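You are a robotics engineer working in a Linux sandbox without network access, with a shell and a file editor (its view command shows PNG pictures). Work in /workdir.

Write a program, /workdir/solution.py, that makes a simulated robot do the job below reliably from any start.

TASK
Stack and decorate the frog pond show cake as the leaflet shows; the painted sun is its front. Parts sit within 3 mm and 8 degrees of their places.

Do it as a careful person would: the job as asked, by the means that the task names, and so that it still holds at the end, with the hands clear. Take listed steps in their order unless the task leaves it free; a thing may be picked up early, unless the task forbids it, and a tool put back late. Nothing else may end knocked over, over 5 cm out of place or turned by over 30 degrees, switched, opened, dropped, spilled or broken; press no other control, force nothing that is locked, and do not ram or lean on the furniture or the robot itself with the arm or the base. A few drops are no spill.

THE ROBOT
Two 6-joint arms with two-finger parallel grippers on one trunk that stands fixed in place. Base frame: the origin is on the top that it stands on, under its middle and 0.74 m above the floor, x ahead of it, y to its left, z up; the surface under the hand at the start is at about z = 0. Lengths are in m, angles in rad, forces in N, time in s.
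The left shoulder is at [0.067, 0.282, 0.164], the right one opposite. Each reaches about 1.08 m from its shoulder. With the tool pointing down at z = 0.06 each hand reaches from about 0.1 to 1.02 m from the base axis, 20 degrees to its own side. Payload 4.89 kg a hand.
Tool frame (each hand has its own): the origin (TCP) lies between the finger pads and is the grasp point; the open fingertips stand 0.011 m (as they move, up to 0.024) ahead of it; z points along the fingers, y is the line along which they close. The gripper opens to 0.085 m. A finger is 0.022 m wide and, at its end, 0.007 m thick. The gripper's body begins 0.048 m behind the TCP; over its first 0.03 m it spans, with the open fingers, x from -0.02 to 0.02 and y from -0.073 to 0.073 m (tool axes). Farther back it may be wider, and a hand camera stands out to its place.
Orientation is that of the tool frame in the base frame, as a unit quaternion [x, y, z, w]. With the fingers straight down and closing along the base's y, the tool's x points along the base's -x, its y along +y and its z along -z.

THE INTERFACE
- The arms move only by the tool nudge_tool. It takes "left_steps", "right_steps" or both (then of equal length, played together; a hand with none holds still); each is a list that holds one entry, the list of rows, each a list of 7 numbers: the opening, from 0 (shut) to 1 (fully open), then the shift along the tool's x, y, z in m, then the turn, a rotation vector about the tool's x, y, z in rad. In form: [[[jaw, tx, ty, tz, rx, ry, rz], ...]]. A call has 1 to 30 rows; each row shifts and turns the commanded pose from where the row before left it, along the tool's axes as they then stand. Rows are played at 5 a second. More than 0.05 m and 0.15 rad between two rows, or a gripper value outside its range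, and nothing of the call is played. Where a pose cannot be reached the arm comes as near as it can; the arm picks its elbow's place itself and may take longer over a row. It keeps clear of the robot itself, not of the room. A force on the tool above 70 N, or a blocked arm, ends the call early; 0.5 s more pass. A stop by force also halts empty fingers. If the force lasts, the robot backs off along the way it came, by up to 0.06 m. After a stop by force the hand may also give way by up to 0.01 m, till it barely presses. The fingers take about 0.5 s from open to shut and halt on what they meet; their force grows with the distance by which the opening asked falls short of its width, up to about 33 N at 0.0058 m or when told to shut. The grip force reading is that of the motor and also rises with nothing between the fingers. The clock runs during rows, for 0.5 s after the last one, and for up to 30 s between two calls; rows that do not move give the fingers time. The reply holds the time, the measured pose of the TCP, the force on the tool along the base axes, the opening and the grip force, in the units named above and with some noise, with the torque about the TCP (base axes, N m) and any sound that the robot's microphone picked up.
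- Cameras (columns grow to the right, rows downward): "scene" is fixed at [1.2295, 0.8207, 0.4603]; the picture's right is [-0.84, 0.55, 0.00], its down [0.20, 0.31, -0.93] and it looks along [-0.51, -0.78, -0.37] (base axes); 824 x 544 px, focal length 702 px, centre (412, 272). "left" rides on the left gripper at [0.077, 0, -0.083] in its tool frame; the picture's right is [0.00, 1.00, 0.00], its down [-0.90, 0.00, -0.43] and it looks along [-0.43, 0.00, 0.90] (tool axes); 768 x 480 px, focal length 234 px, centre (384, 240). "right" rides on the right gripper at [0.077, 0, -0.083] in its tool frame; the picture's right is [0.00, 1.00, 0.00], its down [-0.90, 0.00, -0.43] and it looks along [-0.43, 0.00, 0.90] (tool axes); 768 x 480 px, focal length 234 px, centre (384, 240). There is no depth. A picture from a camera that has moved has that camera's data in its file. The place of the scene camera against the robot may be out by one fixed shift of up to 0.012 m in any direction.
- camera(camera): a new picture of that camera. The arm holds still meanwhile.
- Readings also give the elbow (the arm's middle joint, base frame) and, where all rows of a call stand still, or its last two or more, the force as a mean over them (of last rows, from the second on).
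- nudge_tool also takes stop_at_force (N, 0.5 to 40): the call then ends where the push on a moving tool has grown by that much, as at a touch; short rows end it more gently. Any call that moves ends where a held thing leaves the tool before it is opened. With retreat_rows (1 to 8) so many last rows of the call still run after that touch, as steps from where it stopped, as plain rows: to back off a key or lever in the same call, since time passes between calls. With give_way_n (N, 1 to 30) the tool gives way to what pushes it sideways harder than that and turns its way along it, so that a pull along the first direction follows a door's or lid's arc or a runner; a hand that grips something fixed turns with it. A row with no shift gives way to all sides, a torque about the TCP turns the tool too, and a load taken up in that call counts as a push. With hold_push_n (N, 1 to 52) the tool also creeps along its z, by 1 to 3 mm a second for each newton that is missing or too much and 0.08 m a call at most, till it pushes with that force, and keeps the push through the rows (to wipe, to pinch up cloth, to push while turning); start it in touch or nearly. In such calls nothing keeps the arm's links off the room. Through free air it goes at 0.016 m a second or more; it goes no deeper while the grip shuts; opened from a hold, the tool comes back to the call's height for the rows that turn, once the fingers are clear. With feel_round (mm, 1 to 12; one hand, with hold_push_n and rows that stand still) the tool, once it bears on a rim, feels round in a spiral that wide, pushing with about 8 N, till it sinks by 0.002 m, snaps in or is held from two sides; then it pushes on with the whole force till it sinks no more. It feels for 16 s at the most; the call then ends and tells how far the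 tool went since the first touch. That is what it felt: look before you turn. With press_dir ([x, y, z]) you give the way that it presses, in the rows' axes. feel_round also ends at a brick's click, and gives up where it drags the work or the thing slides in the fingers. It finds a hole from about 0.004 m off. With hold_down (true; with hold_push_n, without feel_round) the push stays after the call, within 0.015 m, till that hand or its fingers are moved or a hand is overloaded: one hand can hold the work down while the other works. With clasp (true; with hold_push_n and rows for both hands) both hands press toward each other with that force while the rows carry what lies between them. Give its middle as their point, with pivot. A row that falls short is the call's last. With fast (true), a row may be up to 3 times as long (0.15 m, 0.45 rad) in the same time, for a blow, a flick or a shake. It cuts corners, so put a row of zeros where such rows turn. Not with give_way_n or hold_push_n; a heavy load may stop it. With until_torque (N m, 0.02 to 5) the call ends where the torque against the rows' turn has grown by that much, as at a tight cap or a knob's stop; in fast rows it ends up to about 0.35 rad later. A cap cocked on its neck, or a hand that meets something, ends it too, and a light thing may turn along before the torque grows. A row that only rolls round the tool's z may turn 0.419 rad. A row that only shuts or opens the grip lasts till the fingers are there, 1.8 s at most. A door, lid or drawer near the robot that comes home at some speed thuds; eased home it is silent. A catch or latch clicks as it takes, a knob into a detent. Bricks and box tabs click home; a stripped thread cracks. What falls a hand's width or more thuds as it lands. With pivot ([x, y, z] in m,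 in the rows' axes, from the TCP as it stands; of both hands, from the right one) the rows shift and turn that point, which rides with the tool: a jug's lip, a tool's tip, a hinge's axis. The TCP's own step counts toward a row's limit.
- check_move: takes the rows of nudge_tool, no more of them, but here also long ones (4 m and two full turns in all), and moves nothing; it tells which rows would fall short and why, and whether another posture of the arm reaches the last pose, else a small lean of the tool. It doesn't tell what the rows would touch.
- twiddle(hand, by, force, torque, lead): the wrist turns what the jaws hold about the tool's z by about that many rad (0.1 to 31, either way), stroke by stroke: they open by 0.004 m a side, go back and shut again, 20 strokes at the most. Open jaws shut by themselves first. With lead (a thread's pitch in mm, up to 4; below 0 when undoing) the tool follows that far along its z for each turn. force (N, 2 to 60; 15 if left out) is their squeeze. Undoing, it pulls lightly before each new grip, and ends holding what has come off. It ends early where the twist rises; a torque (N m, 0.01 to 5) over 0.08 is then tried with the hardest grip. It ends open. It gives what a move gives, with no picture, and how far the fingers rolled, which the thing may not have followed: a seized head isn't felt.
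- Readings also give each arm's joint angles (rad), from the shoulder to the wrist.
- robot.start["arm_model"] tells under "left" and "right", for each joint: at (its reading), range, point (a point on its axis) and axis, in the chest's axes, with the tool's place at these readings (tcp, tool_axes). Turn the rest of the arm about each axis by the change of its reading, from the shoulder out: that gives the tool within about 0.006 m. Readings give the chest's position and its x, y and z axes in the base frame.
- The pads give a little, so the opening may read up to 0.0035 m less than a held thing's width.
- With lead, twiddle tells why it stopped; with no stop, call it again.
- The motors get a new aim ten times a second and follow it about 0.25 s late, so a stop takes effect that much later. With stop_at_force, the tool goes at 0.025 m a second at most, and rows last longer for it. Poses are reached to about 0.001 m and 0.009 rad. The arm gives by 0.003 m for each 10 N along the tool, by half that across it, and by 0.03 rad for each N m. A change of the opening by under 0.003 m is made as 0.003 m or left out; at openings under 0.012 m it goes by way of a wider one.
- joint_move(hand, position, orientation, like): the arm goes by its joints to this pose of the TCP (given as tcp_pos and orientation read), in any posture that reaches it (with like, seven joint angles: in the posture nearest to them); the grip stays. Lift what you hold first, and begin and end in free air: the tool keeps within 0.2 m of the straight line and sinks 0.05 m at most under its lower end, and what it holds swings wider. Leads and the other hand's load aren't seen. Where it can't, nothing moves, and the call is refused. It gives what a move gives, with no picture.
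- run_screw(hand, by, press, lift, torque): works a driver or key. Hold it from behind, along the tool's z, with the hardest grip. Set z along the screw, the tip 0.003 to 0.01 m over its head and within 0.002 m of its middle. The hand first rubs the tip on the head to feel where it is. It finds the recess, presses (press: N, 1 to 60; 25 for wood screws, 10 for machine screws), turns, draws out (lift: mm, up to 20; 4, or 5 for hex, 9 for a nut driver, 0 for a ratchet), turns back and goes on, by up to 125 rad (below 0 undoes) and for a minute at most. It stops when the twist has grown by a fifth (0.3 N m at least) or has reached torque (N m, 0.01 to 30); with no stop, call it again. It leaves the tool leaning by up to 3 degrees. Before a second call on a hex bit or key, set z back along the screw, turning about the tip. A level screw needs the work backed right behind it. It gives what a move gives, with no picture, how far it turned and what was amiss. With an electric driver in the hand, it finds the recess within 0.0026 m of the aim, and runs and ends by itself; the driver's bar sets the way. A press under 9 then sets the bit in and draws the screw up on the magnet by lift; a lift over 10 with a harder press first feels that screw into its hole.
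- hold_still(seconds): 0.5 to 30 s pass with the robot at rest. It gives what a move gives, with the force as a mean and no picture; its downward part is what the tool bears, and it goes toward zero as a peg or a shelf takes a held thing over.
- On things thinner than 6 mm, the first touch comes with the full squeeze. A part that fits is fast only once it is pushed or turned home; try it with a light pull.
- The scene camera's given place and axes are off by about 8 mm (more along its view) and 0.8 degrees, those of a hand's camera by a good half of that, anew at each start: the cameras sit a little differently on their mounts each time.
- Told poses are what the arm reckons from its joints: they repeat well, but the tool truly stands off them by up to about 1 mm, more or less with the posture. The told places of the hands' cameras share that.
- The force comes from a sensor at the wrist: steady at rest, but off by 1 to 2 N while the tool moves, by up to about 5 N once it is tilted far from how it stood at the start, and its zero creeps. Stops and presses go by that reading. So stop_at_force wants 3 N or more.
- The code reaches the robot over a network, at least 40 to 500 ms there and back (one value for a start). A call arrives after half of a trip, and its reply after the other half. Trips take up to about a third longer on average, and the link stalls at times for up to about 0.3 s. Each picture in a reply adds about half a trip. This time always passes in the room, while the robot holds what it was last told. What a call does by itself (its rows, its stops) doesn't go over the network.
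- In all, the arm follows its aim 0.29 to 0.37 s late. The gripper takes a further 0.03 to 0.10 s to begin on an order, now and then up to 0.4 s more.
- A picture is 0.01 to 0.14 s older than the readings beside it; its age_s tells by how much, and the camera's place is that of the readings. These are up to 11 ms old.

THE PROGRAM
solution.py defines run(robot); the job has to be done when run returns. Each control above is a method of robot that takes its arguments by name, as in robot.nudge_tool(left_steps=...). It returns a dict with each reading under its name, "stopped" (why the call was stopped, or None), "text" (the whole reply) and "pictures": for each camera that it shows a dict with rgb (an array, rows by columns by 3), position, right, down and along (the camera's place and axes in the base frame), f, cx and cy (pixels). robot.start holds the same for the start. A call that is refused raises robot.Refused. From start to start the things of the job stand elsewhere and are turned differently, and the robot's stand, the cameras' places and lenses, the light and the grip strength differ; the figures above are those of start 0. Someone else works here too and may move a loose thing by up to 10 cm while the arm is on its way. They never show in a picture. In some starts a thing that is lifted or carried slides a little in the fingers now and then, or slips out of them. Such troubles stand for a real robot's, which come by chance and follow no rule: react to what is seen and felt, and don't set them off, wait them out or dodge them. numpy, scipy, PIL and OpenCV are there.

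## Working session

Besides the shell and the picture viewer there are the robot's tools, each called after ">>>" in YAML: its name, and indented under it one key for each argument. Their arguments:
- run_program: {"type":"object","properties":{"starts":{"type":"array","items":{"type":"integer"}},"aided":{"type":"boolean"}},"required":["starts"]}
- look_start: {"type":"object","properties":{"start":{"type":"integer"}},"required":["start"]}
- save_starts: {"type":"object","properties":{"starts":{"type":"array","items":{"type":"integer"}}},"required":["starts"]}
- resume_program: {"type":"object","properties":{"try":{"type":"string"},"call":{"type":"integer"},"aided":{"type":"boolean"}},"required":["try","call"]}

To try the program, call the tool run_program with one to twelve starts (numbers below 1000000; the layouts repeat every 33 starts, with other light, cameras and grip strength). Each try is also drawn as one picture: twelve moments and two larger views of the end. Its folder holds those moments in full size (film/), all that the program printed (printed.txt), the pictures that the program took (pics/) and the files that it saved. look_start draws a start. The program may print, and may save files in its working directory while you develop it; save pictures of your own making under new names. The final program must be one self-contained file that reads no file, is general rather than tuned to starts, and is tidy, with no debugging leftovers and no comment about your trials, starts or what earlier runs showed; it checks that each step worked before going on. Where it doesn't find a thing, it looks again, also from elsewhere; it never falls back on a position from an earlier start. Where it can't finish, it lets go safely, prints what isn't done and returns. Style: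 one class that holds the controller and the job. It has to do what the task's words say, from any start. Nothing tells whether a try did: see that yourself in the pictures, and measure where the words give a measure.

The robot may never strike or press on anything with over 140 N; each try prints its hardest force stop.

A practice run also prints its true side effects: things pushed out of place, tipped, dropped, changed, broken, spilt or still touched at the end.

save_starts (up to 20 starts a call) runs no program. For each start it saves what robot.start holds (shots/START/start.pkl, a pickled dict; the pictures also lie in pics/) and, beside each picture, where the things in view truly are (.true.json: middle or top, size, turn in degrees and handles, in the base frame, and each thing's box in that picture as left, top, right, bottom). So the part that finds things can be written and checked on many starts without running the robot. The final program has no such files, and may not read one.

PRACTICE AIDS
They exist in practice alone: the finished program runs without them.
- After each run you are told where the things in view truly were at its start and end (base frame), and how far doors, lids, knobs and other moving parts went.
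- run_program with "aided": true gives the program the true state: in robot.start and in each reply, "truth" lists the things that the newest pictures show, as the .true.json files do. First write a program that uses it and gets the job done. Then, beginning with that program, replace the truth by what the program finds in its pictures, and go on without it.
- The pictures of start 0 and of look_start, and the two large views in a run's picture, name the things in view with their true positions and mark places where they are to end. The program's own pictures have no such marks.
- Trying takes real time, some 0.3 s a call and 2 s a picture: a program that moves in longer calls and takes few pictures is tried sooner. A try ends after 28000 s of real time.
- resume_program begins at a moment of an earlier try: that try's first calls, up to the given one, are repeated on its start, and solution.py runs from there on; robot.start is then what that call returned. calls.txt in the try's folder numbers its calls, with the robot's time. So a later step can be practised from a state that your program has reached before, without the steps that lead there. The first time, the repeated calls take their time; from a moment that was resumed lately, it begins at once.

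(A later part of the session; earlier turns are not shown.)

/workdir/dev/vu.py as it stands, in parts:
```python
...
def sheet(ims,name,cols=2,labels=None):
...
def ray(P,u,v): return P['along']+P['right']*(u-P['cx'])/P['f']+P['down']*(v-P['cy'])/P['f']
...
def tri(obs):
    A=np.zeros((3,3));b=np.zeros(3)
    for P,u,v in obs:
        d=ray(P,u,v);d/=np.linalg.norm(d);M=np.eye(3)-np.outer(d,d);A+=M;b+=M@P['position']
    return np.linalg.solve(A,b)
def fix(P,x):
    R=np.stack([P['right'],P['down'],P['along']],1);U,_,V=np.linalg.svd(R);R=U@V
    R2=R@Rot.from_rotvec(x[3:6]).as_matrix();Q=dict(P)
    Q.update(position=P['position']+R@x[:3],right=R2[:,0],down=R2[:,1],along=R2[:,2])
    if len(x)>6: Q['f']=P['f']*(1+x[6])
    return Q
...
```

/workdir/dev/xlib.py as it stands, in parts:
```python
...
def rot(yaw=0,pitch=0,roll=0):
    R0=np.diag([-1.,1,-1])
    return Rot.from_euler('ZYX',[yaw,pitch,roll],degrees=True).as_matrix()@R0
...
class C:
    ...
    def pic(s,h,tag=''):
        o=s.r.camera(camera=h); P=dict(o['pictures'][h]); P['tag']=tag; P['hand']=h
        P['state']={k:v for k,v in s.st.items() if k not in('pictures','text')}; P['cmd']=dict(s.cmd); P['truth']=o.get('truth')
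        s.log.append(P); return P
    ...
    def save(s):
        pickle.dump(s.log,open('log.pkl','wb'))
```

View /workdir/v/a.png

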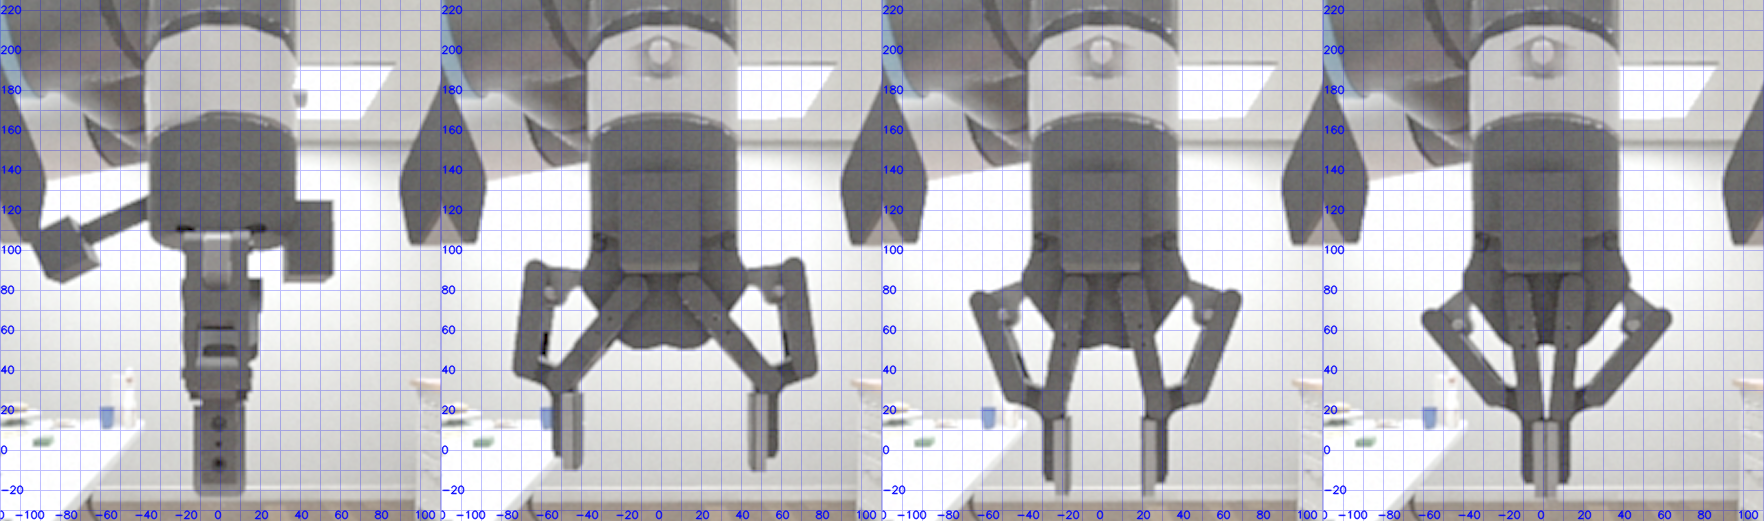

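View /workdir/v/b.png

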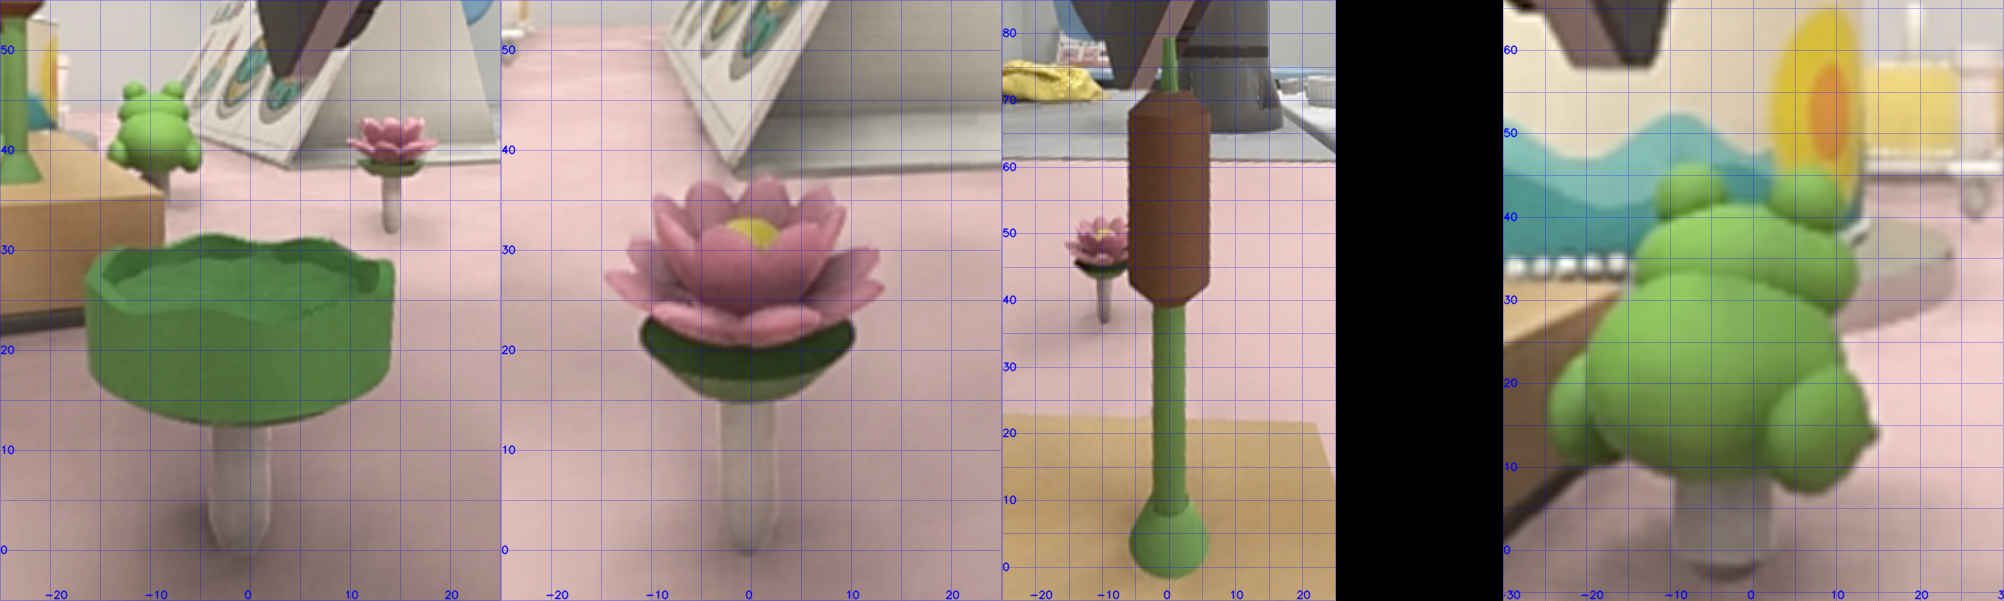

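```bash
cd /workdir/dev; cat > kin.py <<'E'
import numpy as np
from scipy.spatial.transform import Rotation as Rot
UP=np.array([0,0,1.])
def ik(side,p,R):
    B=np.array([.06,.42*side,.164]);zt=R[...,2];W=p-.242*zt-B
    az=np.arctan2(W[...,1],W[...,0])+side*np.arcsin(.134/np.hypot(W[...,0],W[...,1]))
    f=np.stack([np.cos(az),np.sin(az),0*az],-1);a=np.cross(UP,f)
    t=np.arcsin((zt*a).sum(-1));phi=np.arctan2(-(zt*f).sum(-1),-zt[...,2])
    w=f*np.cos(phi)[...,None]-UP*np.sin(phi)[...,None]
    u=(W*f).sum(-1)-.1*np.cos(phi);v=W[...,2]+.1*np.sin(phi)
    c=(u*u+v*v-.425**2-.392**2)/(2*.425*.392);e=np.arccos(np.clip(c,-1,1))
    s=np.arctan2(u,v)-np.arctan2(.392*np.sin(e),.425+.392*np.cos(e))
    r=np.arctan2(-(R[...,0]*np.cross(zt,w)).sum(-1),-(R[...,0]*w).sum(-1))
    el=B+.425*(f*np.sin(s)[...,None]+UP*np.cos(s)[...,None]);w1=el+.392*(f*np.sin(s+e)[...,None]+UP*np.cos(s+e)[...,None])
    return np.stack([az,s,e,s+e-phi,t,r],-1),el,w1,a
E
python3 - <<'E'
from vu import *
from kin import *
np.set_printoptions(precision=3,suppress=True)
L=pickle.load(open('../runs/004_start0/log.pkl','rb'))
for i in (3,12,21,25,27):
    P=L[i];h=P['hand'];st=P['state']
    q,el,w1,a=ik(1 if h=='left' else -1,np.array(st[h+'_tcp_pos']),Rot.from_quat(st[h+'_orientation']).as_matrix())
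    print(h,q,st[h+'_joint angles'],el,st[h+'_elbow'],'w1',w1)
print('wall touch',ik(-1,np.array([0.448,-0.3829,0.349]),Rot.from_quat([-0.002,1,0.004,0.001]).as_matrix())[1:])
q,el,w1,a=ik(1,np.array([0.6426,0.0598,0.2683]),Rot.from_quat([0.001,0.935,-0.004,-0.355]).as_matrix());print('leaf touch',q,np.array([.06,.42,.164])-.138*a,el-.138*a)
def onz(P,u,v,z=0):
    d=ray(P,u,v);return P['position']+d*(z-P['position'][2])/d[2]
print('table edge',onz(L[23],95,0),onz(L[23],222,335),onz(L[24],805-768,0),onz(L[24],938-768,315),onz(L[24],1200-768,316))
x=np.load('calL0.npy');F=[fix(P,x) for P in L]
print('leaflet foot',onz(F[17],101,188),onz(F[17],490,198),onz(F[15],420,180))
P=json=None
import json
P={k:np.array(v) for k,v in json.load(open('../runs/003_start0/pics/013_left.json')).items()};P=fix(P,x);print(onz(P,229,219),onz(P,467,236))
S=L[33];print('top corner',tri([(S,675.5,147),(F[30],868-768,968-960)]),tri([(S,675.5,147),(L[27],530,652-480)]),onz(S,578,336),onz(S,426,250),onz(S,667,311))
E
```

```text
left [-0.319  0.657  1.195  1.852  0.002 -2.414] [0.319, 0.656, 0.0, 1.197, 1.854, 1.573, 2.414] [0.306 0.339 0.501] [0.3039, 0.3322, 0.5011] w1 [0.664 0.22  0.392]
left [-0.432  0.874  0.81   1.514  0.401 -0.417] [0.431, 0.874, 0.0, 0.81, 1.515, 1.972, 0.419] [0.356 0.284 0.437] [0.353, 0.277, 0.437] w1 [0.71  0.121 0.392]
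left [ 0.17   0.771  1.157  1.076 -0.234  2.941] [-0.169, 0.771, 0.0, 1.157, 1.075, 1.337, -2.939] [0.352 0.47  0.469] [0.353, 0.4631, 0.4692] w1 [0.714 0.532 0.332]
right [-0.191  0.074  2.067  2.439  0.41  -0.757] [-0.19, 0.073, 0.0, 2.066, 2.436, 1.162, -0.756] [ 0.091 -0.426  0.588] [0.0922, -0.4189, 0.5882] w1 [ 0.415 -0.489  0.376]
right [-0.045  0.162  1.551  1.606  1.129 -1.684] [-0.045, 0.161, 0.0, 1.552, 1.611, 0.442, -1.681] [ 0.128 -0.423  0.583] [0.129, -0.4161, 0.584] w1 [ 0.516 -0.441  0.528]
wall touch (array([-0.062, -0.387,  0.57 ]), array([ 0.316, -0.488,  0.591]), array([ 0.258,  0.966, -0.   ]))
leaf touch [-0.286  1.106  0.046  0.448 -0.195 -0.212] [0.021 0.288 0.164] [0.385 0.18  0.355]
table edge [ 0.516 -0.536 -0.   ] [ 0.859 -0.542  0.   ] [ 0.707 -0.526  0.   ] [ 0.975 -0.544  0.   ] [ 0.974 -0.246  0.   ]
leaflet foot [ 0.492 -0.219  0.   ] [0.52  0.201 0.   ] [0.521 0.204 0.   ]
[ 0.491 -0.221  0.   ] [0.521 0.201 0.   ]
top corner [0.442 0.219 0.251] [0.373 0.197 0.264] [0.527 0.189 0.   ] [ 0.504 -0.237  0.   ] [0.347 0.203 0.   ]
```

```bash
cd /workdir; cat > dev/e2.py <<'E'
import cv2
def run(robot):
    c=C(robot)
    S=robot.start['pictures']['scene'];im=S['rgb'].astype(float)+8
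    m=((im[...,1]>1.35*im[...,0])&(im[...,2]>1.25*im[...,0])&(im[...,1]>0.9*im[...,2])&(im[...,1]>100)).astype(np.uint8)
    m=cv2.morphologyEx(m,cv2.MORPH_OPEN,np.ones((5,5)))
    n,lab,st,cen=cv2.connectedComponentsWithStats(m);k=1+np.argmax(st[1:,4]);u,v=cen[k]
    d=S['along']+S['right']*(u-S['cx'])/S['f']+S['down']*(v-S['cy'])/S['f'];K=S['position']+d*(0.08-S['position'][2])/d[2];K[2]=0
    def go(h,p,R):
        c.cmd[h]=(np.array(c.st[h+'_tcp_pos']),Rot.from_quat(c.st[h+'_orientation']).as_matrix())
        c.go(h,p,R,hold=1,quiet=True)
    try:
        for h,sd in(('left',1),('right',-1)):
            p=c.cmd[h][0].copy();p[2]=0.4;go(h,p,rot())
        go('right',[0.42,-0.25,0.42],rot())
        for h,sd in(('left',1),('right',-1)):
            go(h,[min(K[0]-0.04,0.72),0.15*sd,0.38],rot());c.pic(h,'over')
            for yaw,pitch,roll,dd,z in[(0,-20,0,0.02,0.19),(80,0,0,0.05,0.17),(0,15,0,0.02,0.17),(-80,0,0,0.05,0.17)]:
                R=rot(yaw+(-20 if sd>0 else 25),pitch,roll);go(h,K+[0,0,z]-dd*R[:,0],R);c.pic(h,'cal')
            for dx,dy in[(0.12,0.17),(0.12,0.38),(-0.08,0.38),(-0.08,0.2)]:
                go(h,[min(K[0]+dx,0.85),max(K[1]+sd*dy,-0.28),0.2],rot());c.pic(h,'survey')
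            p=c.cmd[h][0].copy();p[2]=0.4;go(h,p,rot())
            if sd>0: go(h,[0.45,0.4,0.4],rot())
    finally:
        c.log.append(dict(K=K));c.save()
E
cat dev/xlib.py dev/e2.py > solution.py
```

```text
(no output)
```

>>> run_program:
  starts: [1,3,10,11,13,16,28,31]

```text
start 1: the program ran to its end; ended at 63 s after 42 calls; force stops 0; side effects: none; picture: runs/005_start1/film.png
truly, at the start (base frame, m): show cake base middle [0.651, 0.05, 0.041], turned -5.0 degrees; middle cake tier middle [0.652, -0.385, 0.047], turned 19.0 degrees; small cake tier middle [0.763, -0.16, 0.023], turned 139.0 degrees; cake candle middle [0.673, -0.184, 0.043], turned 88.0 degrees; cake candle middle [0.675, -0.13, 0.043], turned 88.0 degrees; cake candle middle [0.619, -0.182, 0.043], turned 88.0 degrees; cake candle middle [0.621, -0.128, 0.043], turned 88.0 degrees; cake pillar middle [0.468, -0.271, 0.034], turned -59.0 degrees; cake pillar middle [0.75, -0.24, 0.034], turned 156.0 degrees; cake pillar middle [0.544, -0.237, 0.034], turned 176.0 degrees; cake pillar middle [0.396, 0.113, 0.034], turned -129.0 degrees; sugar lily pad middle [0.353, 0.419, 0.014], turned -124.0 degrees; sugar lily pad middle [0.458, 0.233, 0.014], turned -128.0 degrees; sugar lily pad middle [0.775, 0.359, 0.009], turned -176.0 degrees; sugar water lily middle [0.43, 0.461, 0.018], turned 71.0 degrees; sugar water lily middle [0.683, 0.406, 0.01], turned -82.0 degrees
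truly, at the end (base frame, m): show cake base middle [0.651, 0.05, 0.041], turned -5.0 degrees; middle cake tier middle [0.652, -0.385, 0.047], turned 19.0 degrees; small cake tier middle [0.763, -0.16, 0.023], turned 139.0 degrees; cake candle middle [0.673, -0.184, 0.043], turned 88.0 degrees; cake candle middle [0.675, -0.13, 0.043], turned 88.0 degrees; cake candle middle [0.619, -0.182, 0.043], turned 88.0 degrees; cake candle middle [0.621, -0.128, 0.043], turned 88.0 degrees; cake pillar middle [0.468, -0.271, 0.034], turned -59.0 degrees; cake pillar middle [0.75, -0.24, 0.034], turned 156.0 degrees; cake pillar middle [0.544, -0.237, 0.034], turned 176.0 degrees; cake pillar middle [0.396, 0.113, 0.034], turned -129.0 degrees; sugar lily pad middle [0.353, 0.419, 0.014], turned -124.0 degrees; sugar lily pad middle [0.458, 0.233, 0.014], turned -128.0 degrees; sugar lily pad middle [0.775, 0.359, 0.009], turned -176.0 degrees; sugar water lily middle [0.43, 0.461, 0.018], turned 71.0 degrees; sugar water lily middle [0.683, 0.406, 0.01], turned -82.0 degrees
right [0.6891 0.0693 0.1648] [0.6818, 0.0714, 0.1809] [-0.236, 0.964, -0.025, -0.118] F [-0.5, -0.5, -0.7] gap 0.0851 0.0 stopped in row 12 (right hand): the arm was blocked (upper arm on something outside); the commanded pose is now the measured one 47.2

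start 3: the program ran to its end; ended at 54 s after 42 calls; force stops 0; side effects: none; picture: runs/005_start3/film.png
truly, at the start (base frame, m): show cake base middle [0.783, 0.048, 0.041], turned 90.0 degrees; middle cake tier middle [0.597, -0.305, 0.047], turned -159.0 degrees; small cake tier middle [0.756, -0.286, 0.023], turned -160.0 degrees; cake candle middle [0.853, -0.181, 0.043], turned 86.0 degrees; cake candle middle [0.857, -0.127, 0.043], turned 86.0 degrees; cake candle middle [0.799, -0.177, 0.043], turned 86.0 degrees; cake candle middle [0.803, -0.123, 0.043], turned 86.0 degrees; cake pillar middle [0.906, -0.259, 0.034], turned -68.0 degrees; cake pillar middle [0.632, 0.096, 0.034], turned 12.0 degrees; cake pillar middle [0.978, -0.044, 0.034], turned -36.0 degrees; cake pillar middle [0.689, -0.256, 0.01], turned 1.0 degrees; sugar lily pad middle [0.595, 0.407, 0.014], turned -147.0 degrees; sugar lily pad middle [0.727, 0.479, 0.014], turned -149.0 degrees; sugar lily pad middle [0.853, 0.493, 0.014], turned 72.0 degrees; sugar water lily middle [0.88, 0.411, 0.023], turned 171.0 degrees; sugar water lily middle [0.65, 0.253, 0.018], turned 161.0 degrees
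truly, at the end (base frame, m): show cake base middle [0.783, 0.048, 0.041], turned 90.0 degrees; middle cake tier middle [0.597, -0.305, 0.047], turned -159.0 degrees; small cake tier middle [0.756, -0.286, 0.023], turned -160.0 degrees; cake candle middle [0.853, -0.181, 0.043], turned 86.0 degrees; cake candle middle [0.857, -0.127, 0.043], turned 86.0 degrees; cake candle middle [0.799, -0.177, 0.043], turned 86.0 degrees; cake candle middle [0.803, -0.123, 0.043], turned 86.0 degrees; cake pillar middle [0.906, -0.259, 0.034], turned -68.0 degrees; cake pillar middle [0.632, 0.096, 0.034], turned 12.0 degrees; cake pillar middle [0.978, -0.044, 0.034], turned -36.0 degrees; cake pillar middle [0.689, -0.256, 0.01], turned 1.0 degrees; sugar lily pad middle [0.595, 0.407, 0.014], turned -147.0 degrees; sugar lily pad middle [0.727, 0.479, 0.014], turned -149.0 degrees; sugar lily pad middle [0.853, 0.493, 0.014], turned 72.0 degrees; sugar water lily middle [0.88, 0.411, 0.023], turned 171.0 degrees; sugar water lily middle [0.65, 0.253, 0.018], turned 161.0 degrees
left [0.8099 0.0181 0.1648] [0.8126, 0.0357, 0.1728] [-0.075, 0.994, 0.011, -0.08] F [2.1, -1.7, -2.2] gap 0.0852 0.1 stopped in row 9 (left hand): the arm was blocked (upper arm on something outside); the commanded pose is now the measured one 13.8
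right [0.8093 0.0329 0.1648] [0.7856, 0.0632, 0.1797] [-0.673, 0.739, -0.012, -0.026] F [0.0, 0.0, 1.0] gap 0.0852 0.0 stopped in row 5 (right hand): the arm was blocked (upper arm on something outside); the commanded pose is now the measured one 40.5

start 10: the program ran to its end; ended at 57 s after 42 calls; force stops 0; side effects: none; picture: runs/005_start10/film.png
truly, at the start (base frame, m): show cake base middle [0.775, 0.032, 0.041], turned 92.0 degrees; middle cake tier middle [0.618, -0.456, 0.047], turned 45.0 degrees; small cake tier middle [0.986, -0.235, 0.023], turned 163.0 degrees; cake candle middle [0.876, -0.237, 0.043], turned 90.0 degrees; cake candle middle [0.876, -0.183, 0.043], turned 90.0 degrees; cake candle middle [0.822, -0.237, 0.043], turned 90.0 degrees; cake candle middle [0.822, -0.183, 0.043], turned 90.0 degrees; cake pillar middle [0.636, -0.143, 0.034], turned 146.0 degrees; cake pillar middle [0.648, -0.214, 0.034], turned 48.0 degrees; cake pillar middle [0.944, -0.136, 0.034], turned -162.0 degrees; cake pillar middle [0.55, -0.289, 0.034], turned 52.0 degrees; sugar lily pad middle [0.888, 0.452, 0.014], turned -148.0 degrees; sugar lily pad middle [0.945, 0.287, 0.009], turned 66.0 degrees; sugar lily pad middle [0.953, 0.431, 0.014], turned -173.0 degrees; sugar water lily middle [0.612, 0.041, 0.018], turned -169.0 degrees; sugar water lily middle [0.637, 0.28, 0.018], turned 67.0 degrees
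truly, at the end (base frame, m): show cake base middle [0.775, 0.032, 0.041], turned 92.0 degrees; middle cake tier middle [0.618, -0.456, 0.047], turned 45.0 degrees; small cake tier middle [0.986, -0.235, 0.023], turned 163.0 degrees; cake candle middle [0.876, -0.237, 0.043], turned 90.0 degrees; cake candle middle [0.876, -0.183, 0.043], turned 90.0 degrees; cake candle middle [0.822, -0.237, 0.043], turned 90.0 degrees; cake candle middle [0.822, -0.183, 0.043], turned 90.0 degrees; cake pillar middle [0.636, -0.143, 0.034], turned 146.0 degrees; cake pillar middle [0.648, -0.214, 0.034], turned 48.0 degrees; cake pillar middle [0.944, -0.136, 0.034], turned -162.0 degrees; cake pillar middle [0.55, -0.289, 0.034], turned 52.0 degrees; sugar lily pad middle [0.888, 0.452, 0.014], turned -148.0 degrees; sugar lily pad middle [0.945, 0.287, 0.009], turned 66.0 degrees; sugar lily pad middle [0.953, 0.431, 0.014], turned -173.0 degrees; sugar water lily middle [0.612, 0.041, 0.018], turned -169.0 degrees; sugar water lily middle [0.637, 0.28, 0.018], turned 67.0 degrees
left [0.8526 0.0674 0.1648] [0.8547, 0.1005, 0.1912] [-0.274, 0.961, 0.007, -0.04] F [0.3, -0.2, -0.6] gap 0.0851 0.1 stopped in row 6 (left hand): the arm was blocked (upper arm on something outside); the commanded pose is now the measured one 15.3

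start 11: the program ran to its end; ended at 65 s after 42 calls; force stops 0; side effects: none; picture: runs/005_start11/film.png
truly, at the start (base frame, m): show cake base middle [0.778, 0.057, 0.041], turned 16.0 degrees; middle cake tier middle [0.717, -0.356, 0.047], turned -80.0 degrees; small cake tier middle [0.914, -0.235, 0.023], turned 62.0 degrees; cake candle middle [0.815, -0.189, 0.043], turned 89.0 degrees; cake candle middle [0.816, -0.135, 0.043], turned 89.0 degrees; cake candle middle [0.761, -0.188, 0.043], turned 89.0 degrees; cake candle middle [0.762, -0.134, 0.043], turned 89.0 degrees; cake pillar middle [0.598, 0.093, 0.034], turned 54.0 degrees; cake pillar middle [0.818, -0.261, 0.034], turned -10.0 degrees; cake pillar middle [0.895, -0.164, 0.034], turned 157.0 degrees; cake pillar middle [0.559, -0.207, 0.034], turned 94.0 degrees; sugar lily pad middle [0.589, 0.262, 0.014], turned 82.0 degrees; sugar lily pad middle [0.522, 0.379, 0.014], turned 13.0 degrees; sugar lily pad middle [0.584, 0.148, 0.014], turned 41.0 degrees; sugar water lily middle [0.678, 0.463, 0.018], turned -17.0 degrees; sugar water lily middle [0.79, 0.471, 0.018], turned -33.0 degrees
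truly, at the end (base frame, m): show cake base middle [0.778, 0.057, 0.041], turned 16.0 degrees; middle cake tier middle [0.717, -0.356, 0.047], turned -80.0 degrees; small cake tier middle [0.914, -0.235, 0.023], turned 62.0 degrees; cake candle middle [0.815, -0.189, 0.043], turned 89.0 degrees; cake candle middle [0.816, -0.135, 0.043], turned 89.0 degrees; cake candle middle [0.761, -0.188, 0.043], turned 89.0 degrees; cake candle middle [0.762, -0.134, 0.043], turned 89.0 degrees; cake pillar middle [0.598, 0.093, 0.034], turned 54.0 degrees; cake pillar middle [0.818, -0.261, 0.034], turned -10.0 degrees; cake pillar middle [0.895, -0.164, 0.034], turned 157.0 degrees; cake pillar middle [0.559, -0.207, 0.034], turned 94.0 degrees; sugar lily pad middle [0.589, 0.262, 0.014], turned 82.0 degrees; sugar lily pad middle [0.522, 0.379, 0.014], turned 13.0 degrees; sugar lily pad middle [0.584, 0.148, 0.014], turned 41.0 degrees; sugar water lily middle [0.678, 0.463, 0.018], turned -17.0 degrees; sugar water lily middle [0.79, 0.471, 0.018], turned -33.0 degrees
left [0.8076 0.0168 0.1648] [0.8119, 0.0376, 0.1783] [-0.124, 0.99, 0.013, -0.072] F [0.1, 0.5, -0.2] gap 0.0853 0.1 stopped in row 9 (left hand): the arm was blocked (upper arm on something outside); the commanded pose is now the measured one 16.5
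right [0.807  0.0315 0.1648] [0.7799, 0.0633, 0.1902] [-0.696, 0.717, -0.008, -0.019] F [0.0, 0.1, 0.0] gap 0.0853 0.1 stopped in row 5 (right hand): the arm was blocked (upper arm on something outside); the commanded pose is now the measured one 48.4

start 13: the program ran to its end; ended at 68 s after 42 calls; force stops 0; side effects: none; picture: runs/005_start13/film.png
truly, at the start (base frame, m): show cake base middle [0.758, 0.033, 0.041], turned 87.0 degrees; middle cake tier middle [0.726, -0.327, 0.047], turned 125.0 degrees; small cake tier middle [0.92, -0.33, 0.023], turned -87.0 degrees; cake candle middle [0.876, -0.187, 0.043], turned 90.0 degrees; cake candle middle [0.876, -0.133, 0.043], turned 90.0 degrees; cake candle middle [0.822, -0.187, 0.043], turned 90.0 degrees; cake candle middle [0.822, -0.133, 0.043], turned 90.0 degrees; cake pillar middle [0.967, -0.191, 0.034], turned -65.0 degrees; cake pillar middle [0.561, -0.157, 0.034], turned -6.0 degrees; cake pillar middle [0.928, -0.141, 0.034], turned 176.0 degrees; cake pillar middle [0.649, -0.185, 0.034], turned 131.0 degrees; sugar lily pad middle [0.948, 0.158, 0.014], turned 136.0 degrees; sugar lily pad middle [0.764, 0.177, 0.014], turned 151.0 degrees; sugar lily pad middle [0.641, 0.3, 0.014], turned 47.0 degrees; sugar water lily middle [0.981, 0.347, 0.018], turned 73.0 degrees; sugar water lily middle [0.786, 0.304, 0.025], turned -35.0 degrees
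truly, at the end (base frame, m): show cake base middle [0.758, 0.033, 0.041], turned 87.0 degrees; middle cake tier middle [0.726, -0.327, 0.047], turned 125.0 degrees; small cake tier middle [0.92, -0.33, 0.023], turned -87.0 degrees; cake candle middle [0.876, -0.187, 0.043], turned 90.0 degrees; cake candle middle [0.876, -0.133, 0.043], turned 90.0 degrees; cake candle middle [0.822, -0.187, 0.043], turned 90.0 degrees; cake candle middle [0.822, -0.133, 0.043], turned 90.0 degrees; cake pillar middle [0.967, -0.191, 0.034], turned -65.0 degrees; cake pillar middle [0.561, -0.157, 0.034], turned -6.0 degrees; cake pillar middle [0.928, -0.141, 0.034], turned 176.0 degrees; cake pillar middle [0.649, -0.185, 0.034], turned 131.0 degrees; sugar lily pad middle [0.948, 0.158, 0.014], turned 136.0 degrees; sugar lily pad middle [0.764, 0.177, 0.014], turned 151.0 degrees; sugar lily pad middle [0.641, 0.3, 0.014], turned 47.0 degrees; sugar water lily middle [0.981, 0.347, 0.018], turned 73.0 degrees; sugar water lily middle [0.786, 0.304, 0.025], turned -35.0 degrees
left [0.8078 0.077  0.1648] [0.8049, 0.0787, 0.195] [0.128, 0.986, 0.018, -0.106] F [0.0, -0.4, -0.3] gap 0.0853 0.1 stopped in row 12 (left hand): the arm was blocked (upper arm on something outside); the commanded pose is now the measured one 18.1

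start 16: the program ran to its end; ended at 60 s after 42 calls; force stops 0; side effects: none; picture: runs/005_start16/film.png
truly, at the start (base frame, m): show cake base middle [0.735, 0.055, 0.041], turned 90.0 degrees; middle cake tier middle [0.678, -0.304, 0.047], turned 68.0 degrees; small cake tier middle [0.89, -0.32, 0.023], turned 44.0 degrees; cake candle middle [0.905, -0.178, 0.043], turned 91.0 degrees; cake candle middle [0.904, -0.124, 0.043], turned 91.0 degrees; cake candle middle [0.851, -0.179, 0.043], turned 91.0 degrees; cake candle middle [0.85, -0.125, 0.043], turned 91.0 degrees; cake pillar middle [0.837, -0.263, 0.01], turned -166.0 degrees; cake pillar middle [0.733, -0.422, 0.034], turned 128.0 degrees; cake pillar middle [0.616, -0.159, 0.034], turned 25.0 degrees; cake pillar middle [0.585, -0.066, 0.034], turned -104.0 degrees; sugar lily pad middle [0.904, -0.003, 0.014], turned -108.0 degrees; sugar lily pad middle [0.607, 0.429, 0.009], turned -38.0 degrees; sugar lily pad middle [0.928, 0.12, 0.014], turned 81.0 degrees; sugar water lily middle [0.579, 0.053, 0.018], turned 54.0 degrees; sugar water lily middle [0.886, 0.212, 0.018], turned 171.0 degrees
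truly, at the end (base frame, m): show cake base middle [0.735, 0.055, 0.041], turned 90.0 degrees; middle cake tier middle [0.678, -0.304, 0.047], turned 68.0 degrees; small cake tier middle [0.89, -0.32, 0.023], turned 44.0 degrees; cake candle middle [0.905, -0.178, 0.043], turned 91.0 degrees; cake candle middle [0.904, -0.124, 0.043], turned 91.0 degrees; cake candle middle [0.851, -0.179, 0.043], turned 91.0 degrees; cake candle middle [0.85, -0.125, 0.043], turned 91.0 degrees; cake pillar middle [0.837, -0.263, 0.01], turned -166.0 degrees; cake pillar middle [0.733, -0.422, 0.034], turned 128.0 degrees; cake pillar middle [0.616, -0.159, 0.034], turned 25.0 degrees; cake pillar middle [0.585, -0.066, 0.034], turned -104.0 degrees; sugar lily pad middle [0.904, -0.003, 0.014], turned -108.0 degrees; sugar lily pad middle [0.607, 0.429, 0.009], turned -38.0 degrees; sugar lily pad middle [0.928, 0.12, 0.014], turned 81.0 degrees; sugar water lily middle [0.579, 0.053, 0.018], turned 54.0 degrees; sugar water lily middle [0.886, 0.212, 0.018], turned 171.0 degrees

start 28: the program ran to its end; ended at 61 s after 42 calls; force stops 0; side effects: none; picture: runs/005_start28/film.png
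truly, at the start (base frame, m): show cake base middle [0.694, 0.049, 0.041], turned 86.0 degrees; middle cake tier middle [0.648, -0.369, 0.047], turned 29.0 degrees; small cake tier middle [0.918, -0.237, 0.023], turned 177.0 degrees; cake candle middle [0.737, -0.18, 0.043], turned 88.0 degrees; cake candle middle [0.739, -0.126, 0.043], turned 88.0 degrees; cake candle middle [0.683, -0.178, 0.043], turned 88.0 degrees; cake candle middle [0.685, -0.124, 0.043], turned 88.0 degrees; cake pillar middle [0.858, -0.266, 0.034], turned 155.0 degrees; cake pillar middle [0.811, -0.186, 0.034], turned 149.0 degrees; cake pillar middle [0.914, -0.153, 0.034], turned 87.0 degrees; cake pillar middle [0.806, -0.235, 0.034], turned 43.0 degrees; sugar lily pad middle [0.763, 0.492, 0.014], turned 104.0 degrees; sugar lily pad middle [0.904, 0.13, 0.014], turned -93.0 degrees; sugar lily pad middle [0.755, 0.207, 0.009], turned 2.0 degrees; sugar water lily middle [0.818, 0.164, 0.018], turned 153.0 degrees; sugar water lily middle [0.887, -0.014, 0.018], turned 104.0 degrees
truly, at the end (base frame, m): show cake base middle [0.694, 0.049, 0.041], turned 86.0 degrees; middle cake tier middle [0.648, -0.369, 0.047], turned 29.0 degrees; small cake tier middle [0.918, -0.237, 0.023], turned 177.0 degrees; cake candle middle [0.737, -0.18, 0.043], turned 88.0 degrees; cake candle middle [0.739, -0.126, 0.043], turned 88.0 degrees; cake candle middle [0.683, -0.178, 0.043], turned 88.0 degrees; cake candle middle [0.685, -0.124, 0.043], turned 88.0 degrees; cake pillar middle [0.858, -0.266, 0.034], turned 155.0 degrees; cake pillar middle [0.811, -0.186, 0.034], turned 149.0 degrees; cake pillar middle [0.914, -0.153, 0.034], turned 87.0 degrees; cake pillar middle [0.806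, -0.235, 0.034], turned 43.0 degrees; sugar lily pad middle [0.763, 0.492, 0.014], turned 104.0 degrees; sugar lily pad middle [0.904, 0.13, 0.014], turned -93.0 degrees; sugar lily pad middle [0.755, 0.207, 0.009], turned 2.0 degrees; sugar water lily middle [0.818, 0.164, 0.018], turned 153.0 degrees; sugar water lily middle [0.887, -0.014, 0.018], turned 104.0 degrees
right [0.7591 0.0664 0.1648] [0.7434, 0.0892, 0.179] [-0.569, 0.82, -0.016, -0.053] F [0.3, 0.0, 0.1] gap 0.0852 0.1 stopped in row 7 (right hand): the arm was blocked (upper arm on something outside); the commanded pose is now the measured one 45.1

start 31: the program ran to its end; ended at 60 s after 42 calls; force stops 0; side effects: none; picture: runs/005_start31/film.png
truly, at the start (base frame, m): show cake base middle [0.607, 0.063, 0.041], turned 83.0 degrees; middle cake tier middle [0.524, -0.348, 0.047], turned -168.0 degrees; small cake tier middle [0.766, -0.178, 0.023], turned 95.0 degrees; cake candle middle [0.662, -0.221, 0.043], turned 95.0 degrees; cake candle middle [0.657, -0.167, 0.043], turned 95.0 degrees; cake candle middle [0.608, -0.226, 0.043], turned 95.0 degrees; cake candle middle [0.604, -0.172, 0.043], turned 95.0 degrees; cake pillar middle [0.413, -0.156, 0.034], turned 106.0 degrees; cake pillar middle [0.415, -0.267, 0.034], turned -59.0 degrees; cake pillar middle [0.438, -0.078, 0.034], turned 81.0 degrees; cake pillar middle [0.543, -0.144, 0.04], turned -35.0 degrees; sugar lily pad middle [0.783, 0.027, 0.014], turned 29.0 degrees; sugar lily pad middle [0.366, 0.324, 0.014], turned -127.0 degrees; sugar lily pad middle [0.782, 0.135, 0.014], turned 25.0 degrees; sugar water lily middle [0.411, 0.197, 0.018], turned 96.0 degrees; sugar water lily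 middle [0.772, 0.232, 0.018], turned 43.0 degrees
truly, at the end (base frame, m): show cake base middle [0.607, 0.063, 0.041], turned 83.0 degrees; middle cake tier middle [0.524, -0.348, 0.047], turned -168.0 degrees; small cake tier middle [0.766, -0.178, 0.023], turned 95.0 degrees; cake candle middle [0.662, -0.221, 0.043], turned 95.0 degrees; cake candle middle [0.657, -0.167, 0.043], turned 95.0 degrees; cake candle middle [0.608, -0.226, 0.043], turned 95.0 degrees; cake candle middle [0.604, -0.172, 0.043], turned 95.0 degrees; cake pillar middle [0.413, -0.156, 0.034], turned 106.0 degrees; cake pillar middle [0.415, -0.267, 0.034], turned -59.0 degrees; cake pillar middle [0.438, -0.078, 0.034], turned 81.0 degrees; cake pillar middle [0.543, -0.144, 0.04], turned -35.0 degrees; sugar lily pad middle [0.783, 0.027, 0.014], turned 29.0 degrees; sugar lily pad middle [0.366, 0.324, 0.014], turned -127.0 degrees; sugar lily pad middle [0.782, 0.135, 0.014], turned 25.0 degrees; sugar water lily middle [0.411, 0.197, 0.018], turned 96.0 degrees; sugar water lily middle [0.772, 0.232, 0.018], turned 43.0 degrees
```

```bash
cd /workdir; ls runs; du -sh runs; df -h . | tail -1
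```

```text
003_start0
004_start0
005_start1
005_start10
005_start11
005_start13
005_start16
005_start28
005_start3
005_start31
336M	runs
/dev/vda        252G  1.9G   80G   3% /
```

```bash
cd /workdir/dev; python3 - <<'E'
from vu import *
ims=[];lab=[]
for s,idx in((3,(0,9,16)),(10,(0,9,15)),(31,(9,8,17)),(28,(5,9,14))):
    L=pickle.load(open(f'../runs/005_start{s}/log.pkl','rb'))
    for i in idx: ims.append(cv2.resize(L[i]['rgb'][:400],None,fx=.85,fy=.85,interpolation=cv2.INTER_AREA));lab.append((s,i))
sheet(ims,'a',3,lab)
E
```

```text
(no output)
```

View /workdir/v/a.png

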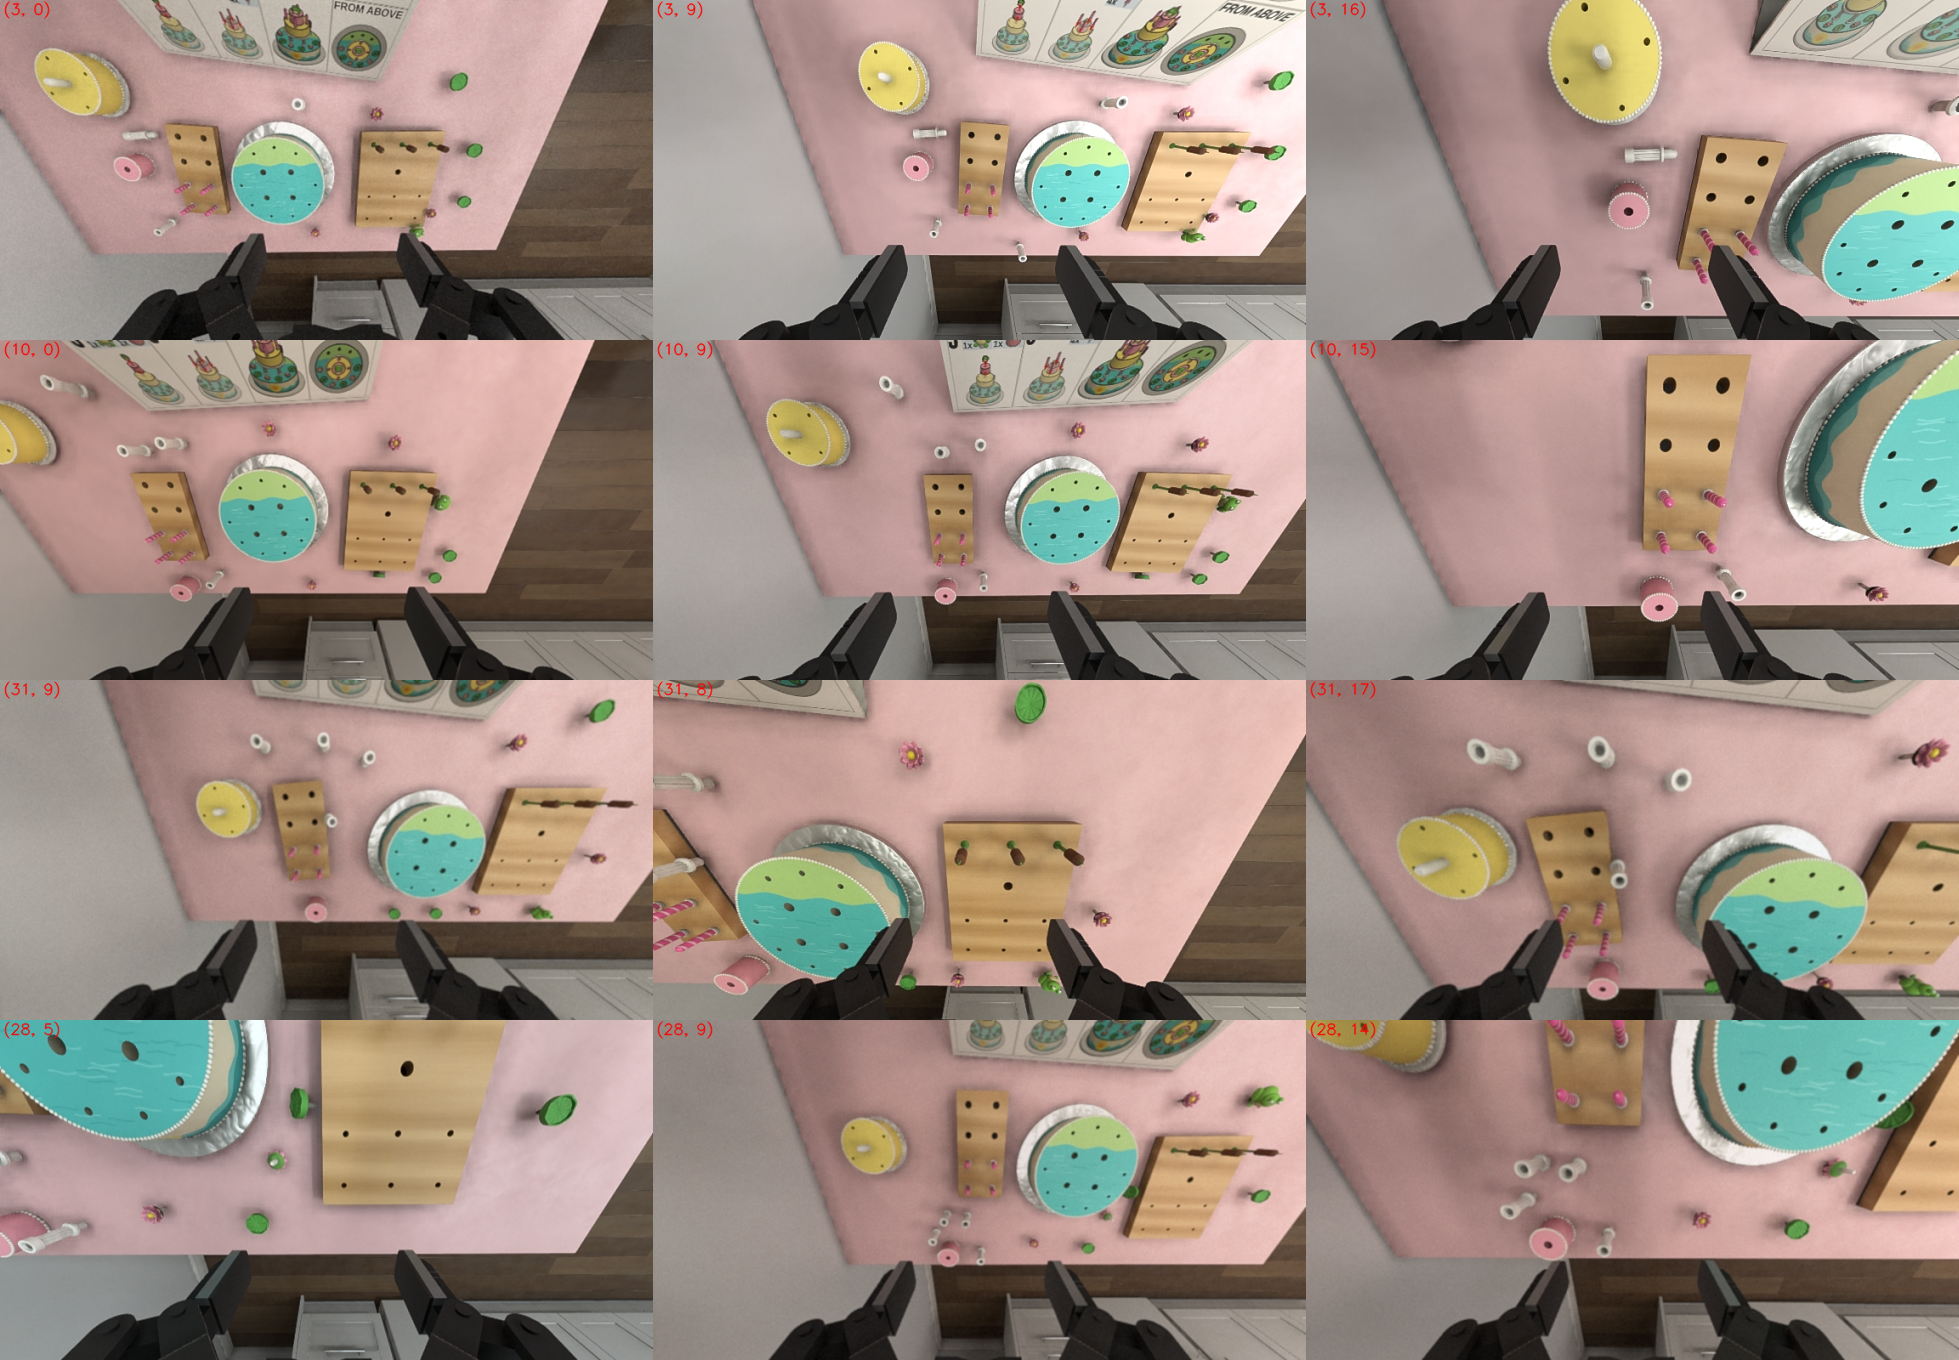

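```bash
cd /workdir/dev; python3 - <<'E'
from vu import *
ims=[];lab=[]
for s,i in((3,16),(10,15),(31,17),(28,14),(11,7)):
    L=pickle.load(open(f'../runs/005_start{s}/log.pkl','rb'))
    im=cv2.GaussianBlur(L[i]['rgb'][:400].astype(np.float32),(0,0),0.6)+4
    a=np.log(im[...,0]/im[...,1]);b=np.log(im[...,2]/im[...,1])
    m=(a>0.1)&(a<0.4)&(abs(b)<0.15)&(im[...,1]>100)
    a0,b0=np.median(a[m]),np.median(b[m]);print(s,a0,b0,np.median(im[m],0),np.percentile(a[m],[5,25,75,95]),np.percentile(b[m],[5,25,75,95]))
    f=lambda x:np.clip(128+x*500,0,255).astype(np.uint8)
    for k in(L[i]['rgb'][:400],f(a-a0),f(b-b0)): ims.append(cv2.resize(k,None,fx=.85,fy=.85,interpolation=cv2.INTER_AREA));lab.append((s,i))
sheet(ims,'a',3,lab)
E
```

```text
3 0.19327454 -0.008765438 [187.00764 153.8947  153.0993 ] [0.16724387 0.18265642 0.19893989 0.21786585] [-0.02110099 -0.01329628 -0.00557987 -0.0009987 ]
10 0.20673871 -0.017213851 [192.80165 156.87688 154.3156 ] [0.17999873 0.19961391 0.2125479  0.22610159] [-0.03050814 -0.02124869 -0.01350142 -0.00821509]
31 0.20430219 -0.03241899 [179.0657  145.52773 140.88594] [0.16778754 0.18958732 0.21441633 0.22934039] [-0.05235178 -0.0393195  -0.02680107 -0.01972548]
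28 0.23725155 -0.030252794 [171.4436  135.17755 131.12943] [0.19454582 0.22183793 0.24475465 0.25766678] [-0.04950094 -0.03622646 -0.02532679 -0.01839241]
11 0.18637048 -0.021514302 [223.08524 184.8775  180.9329 ] [0.16661894 0.17627694 0.19842651 0.20882341] [-0.03810721 -0.02554461 -0.01813982 -0.01365003]
```

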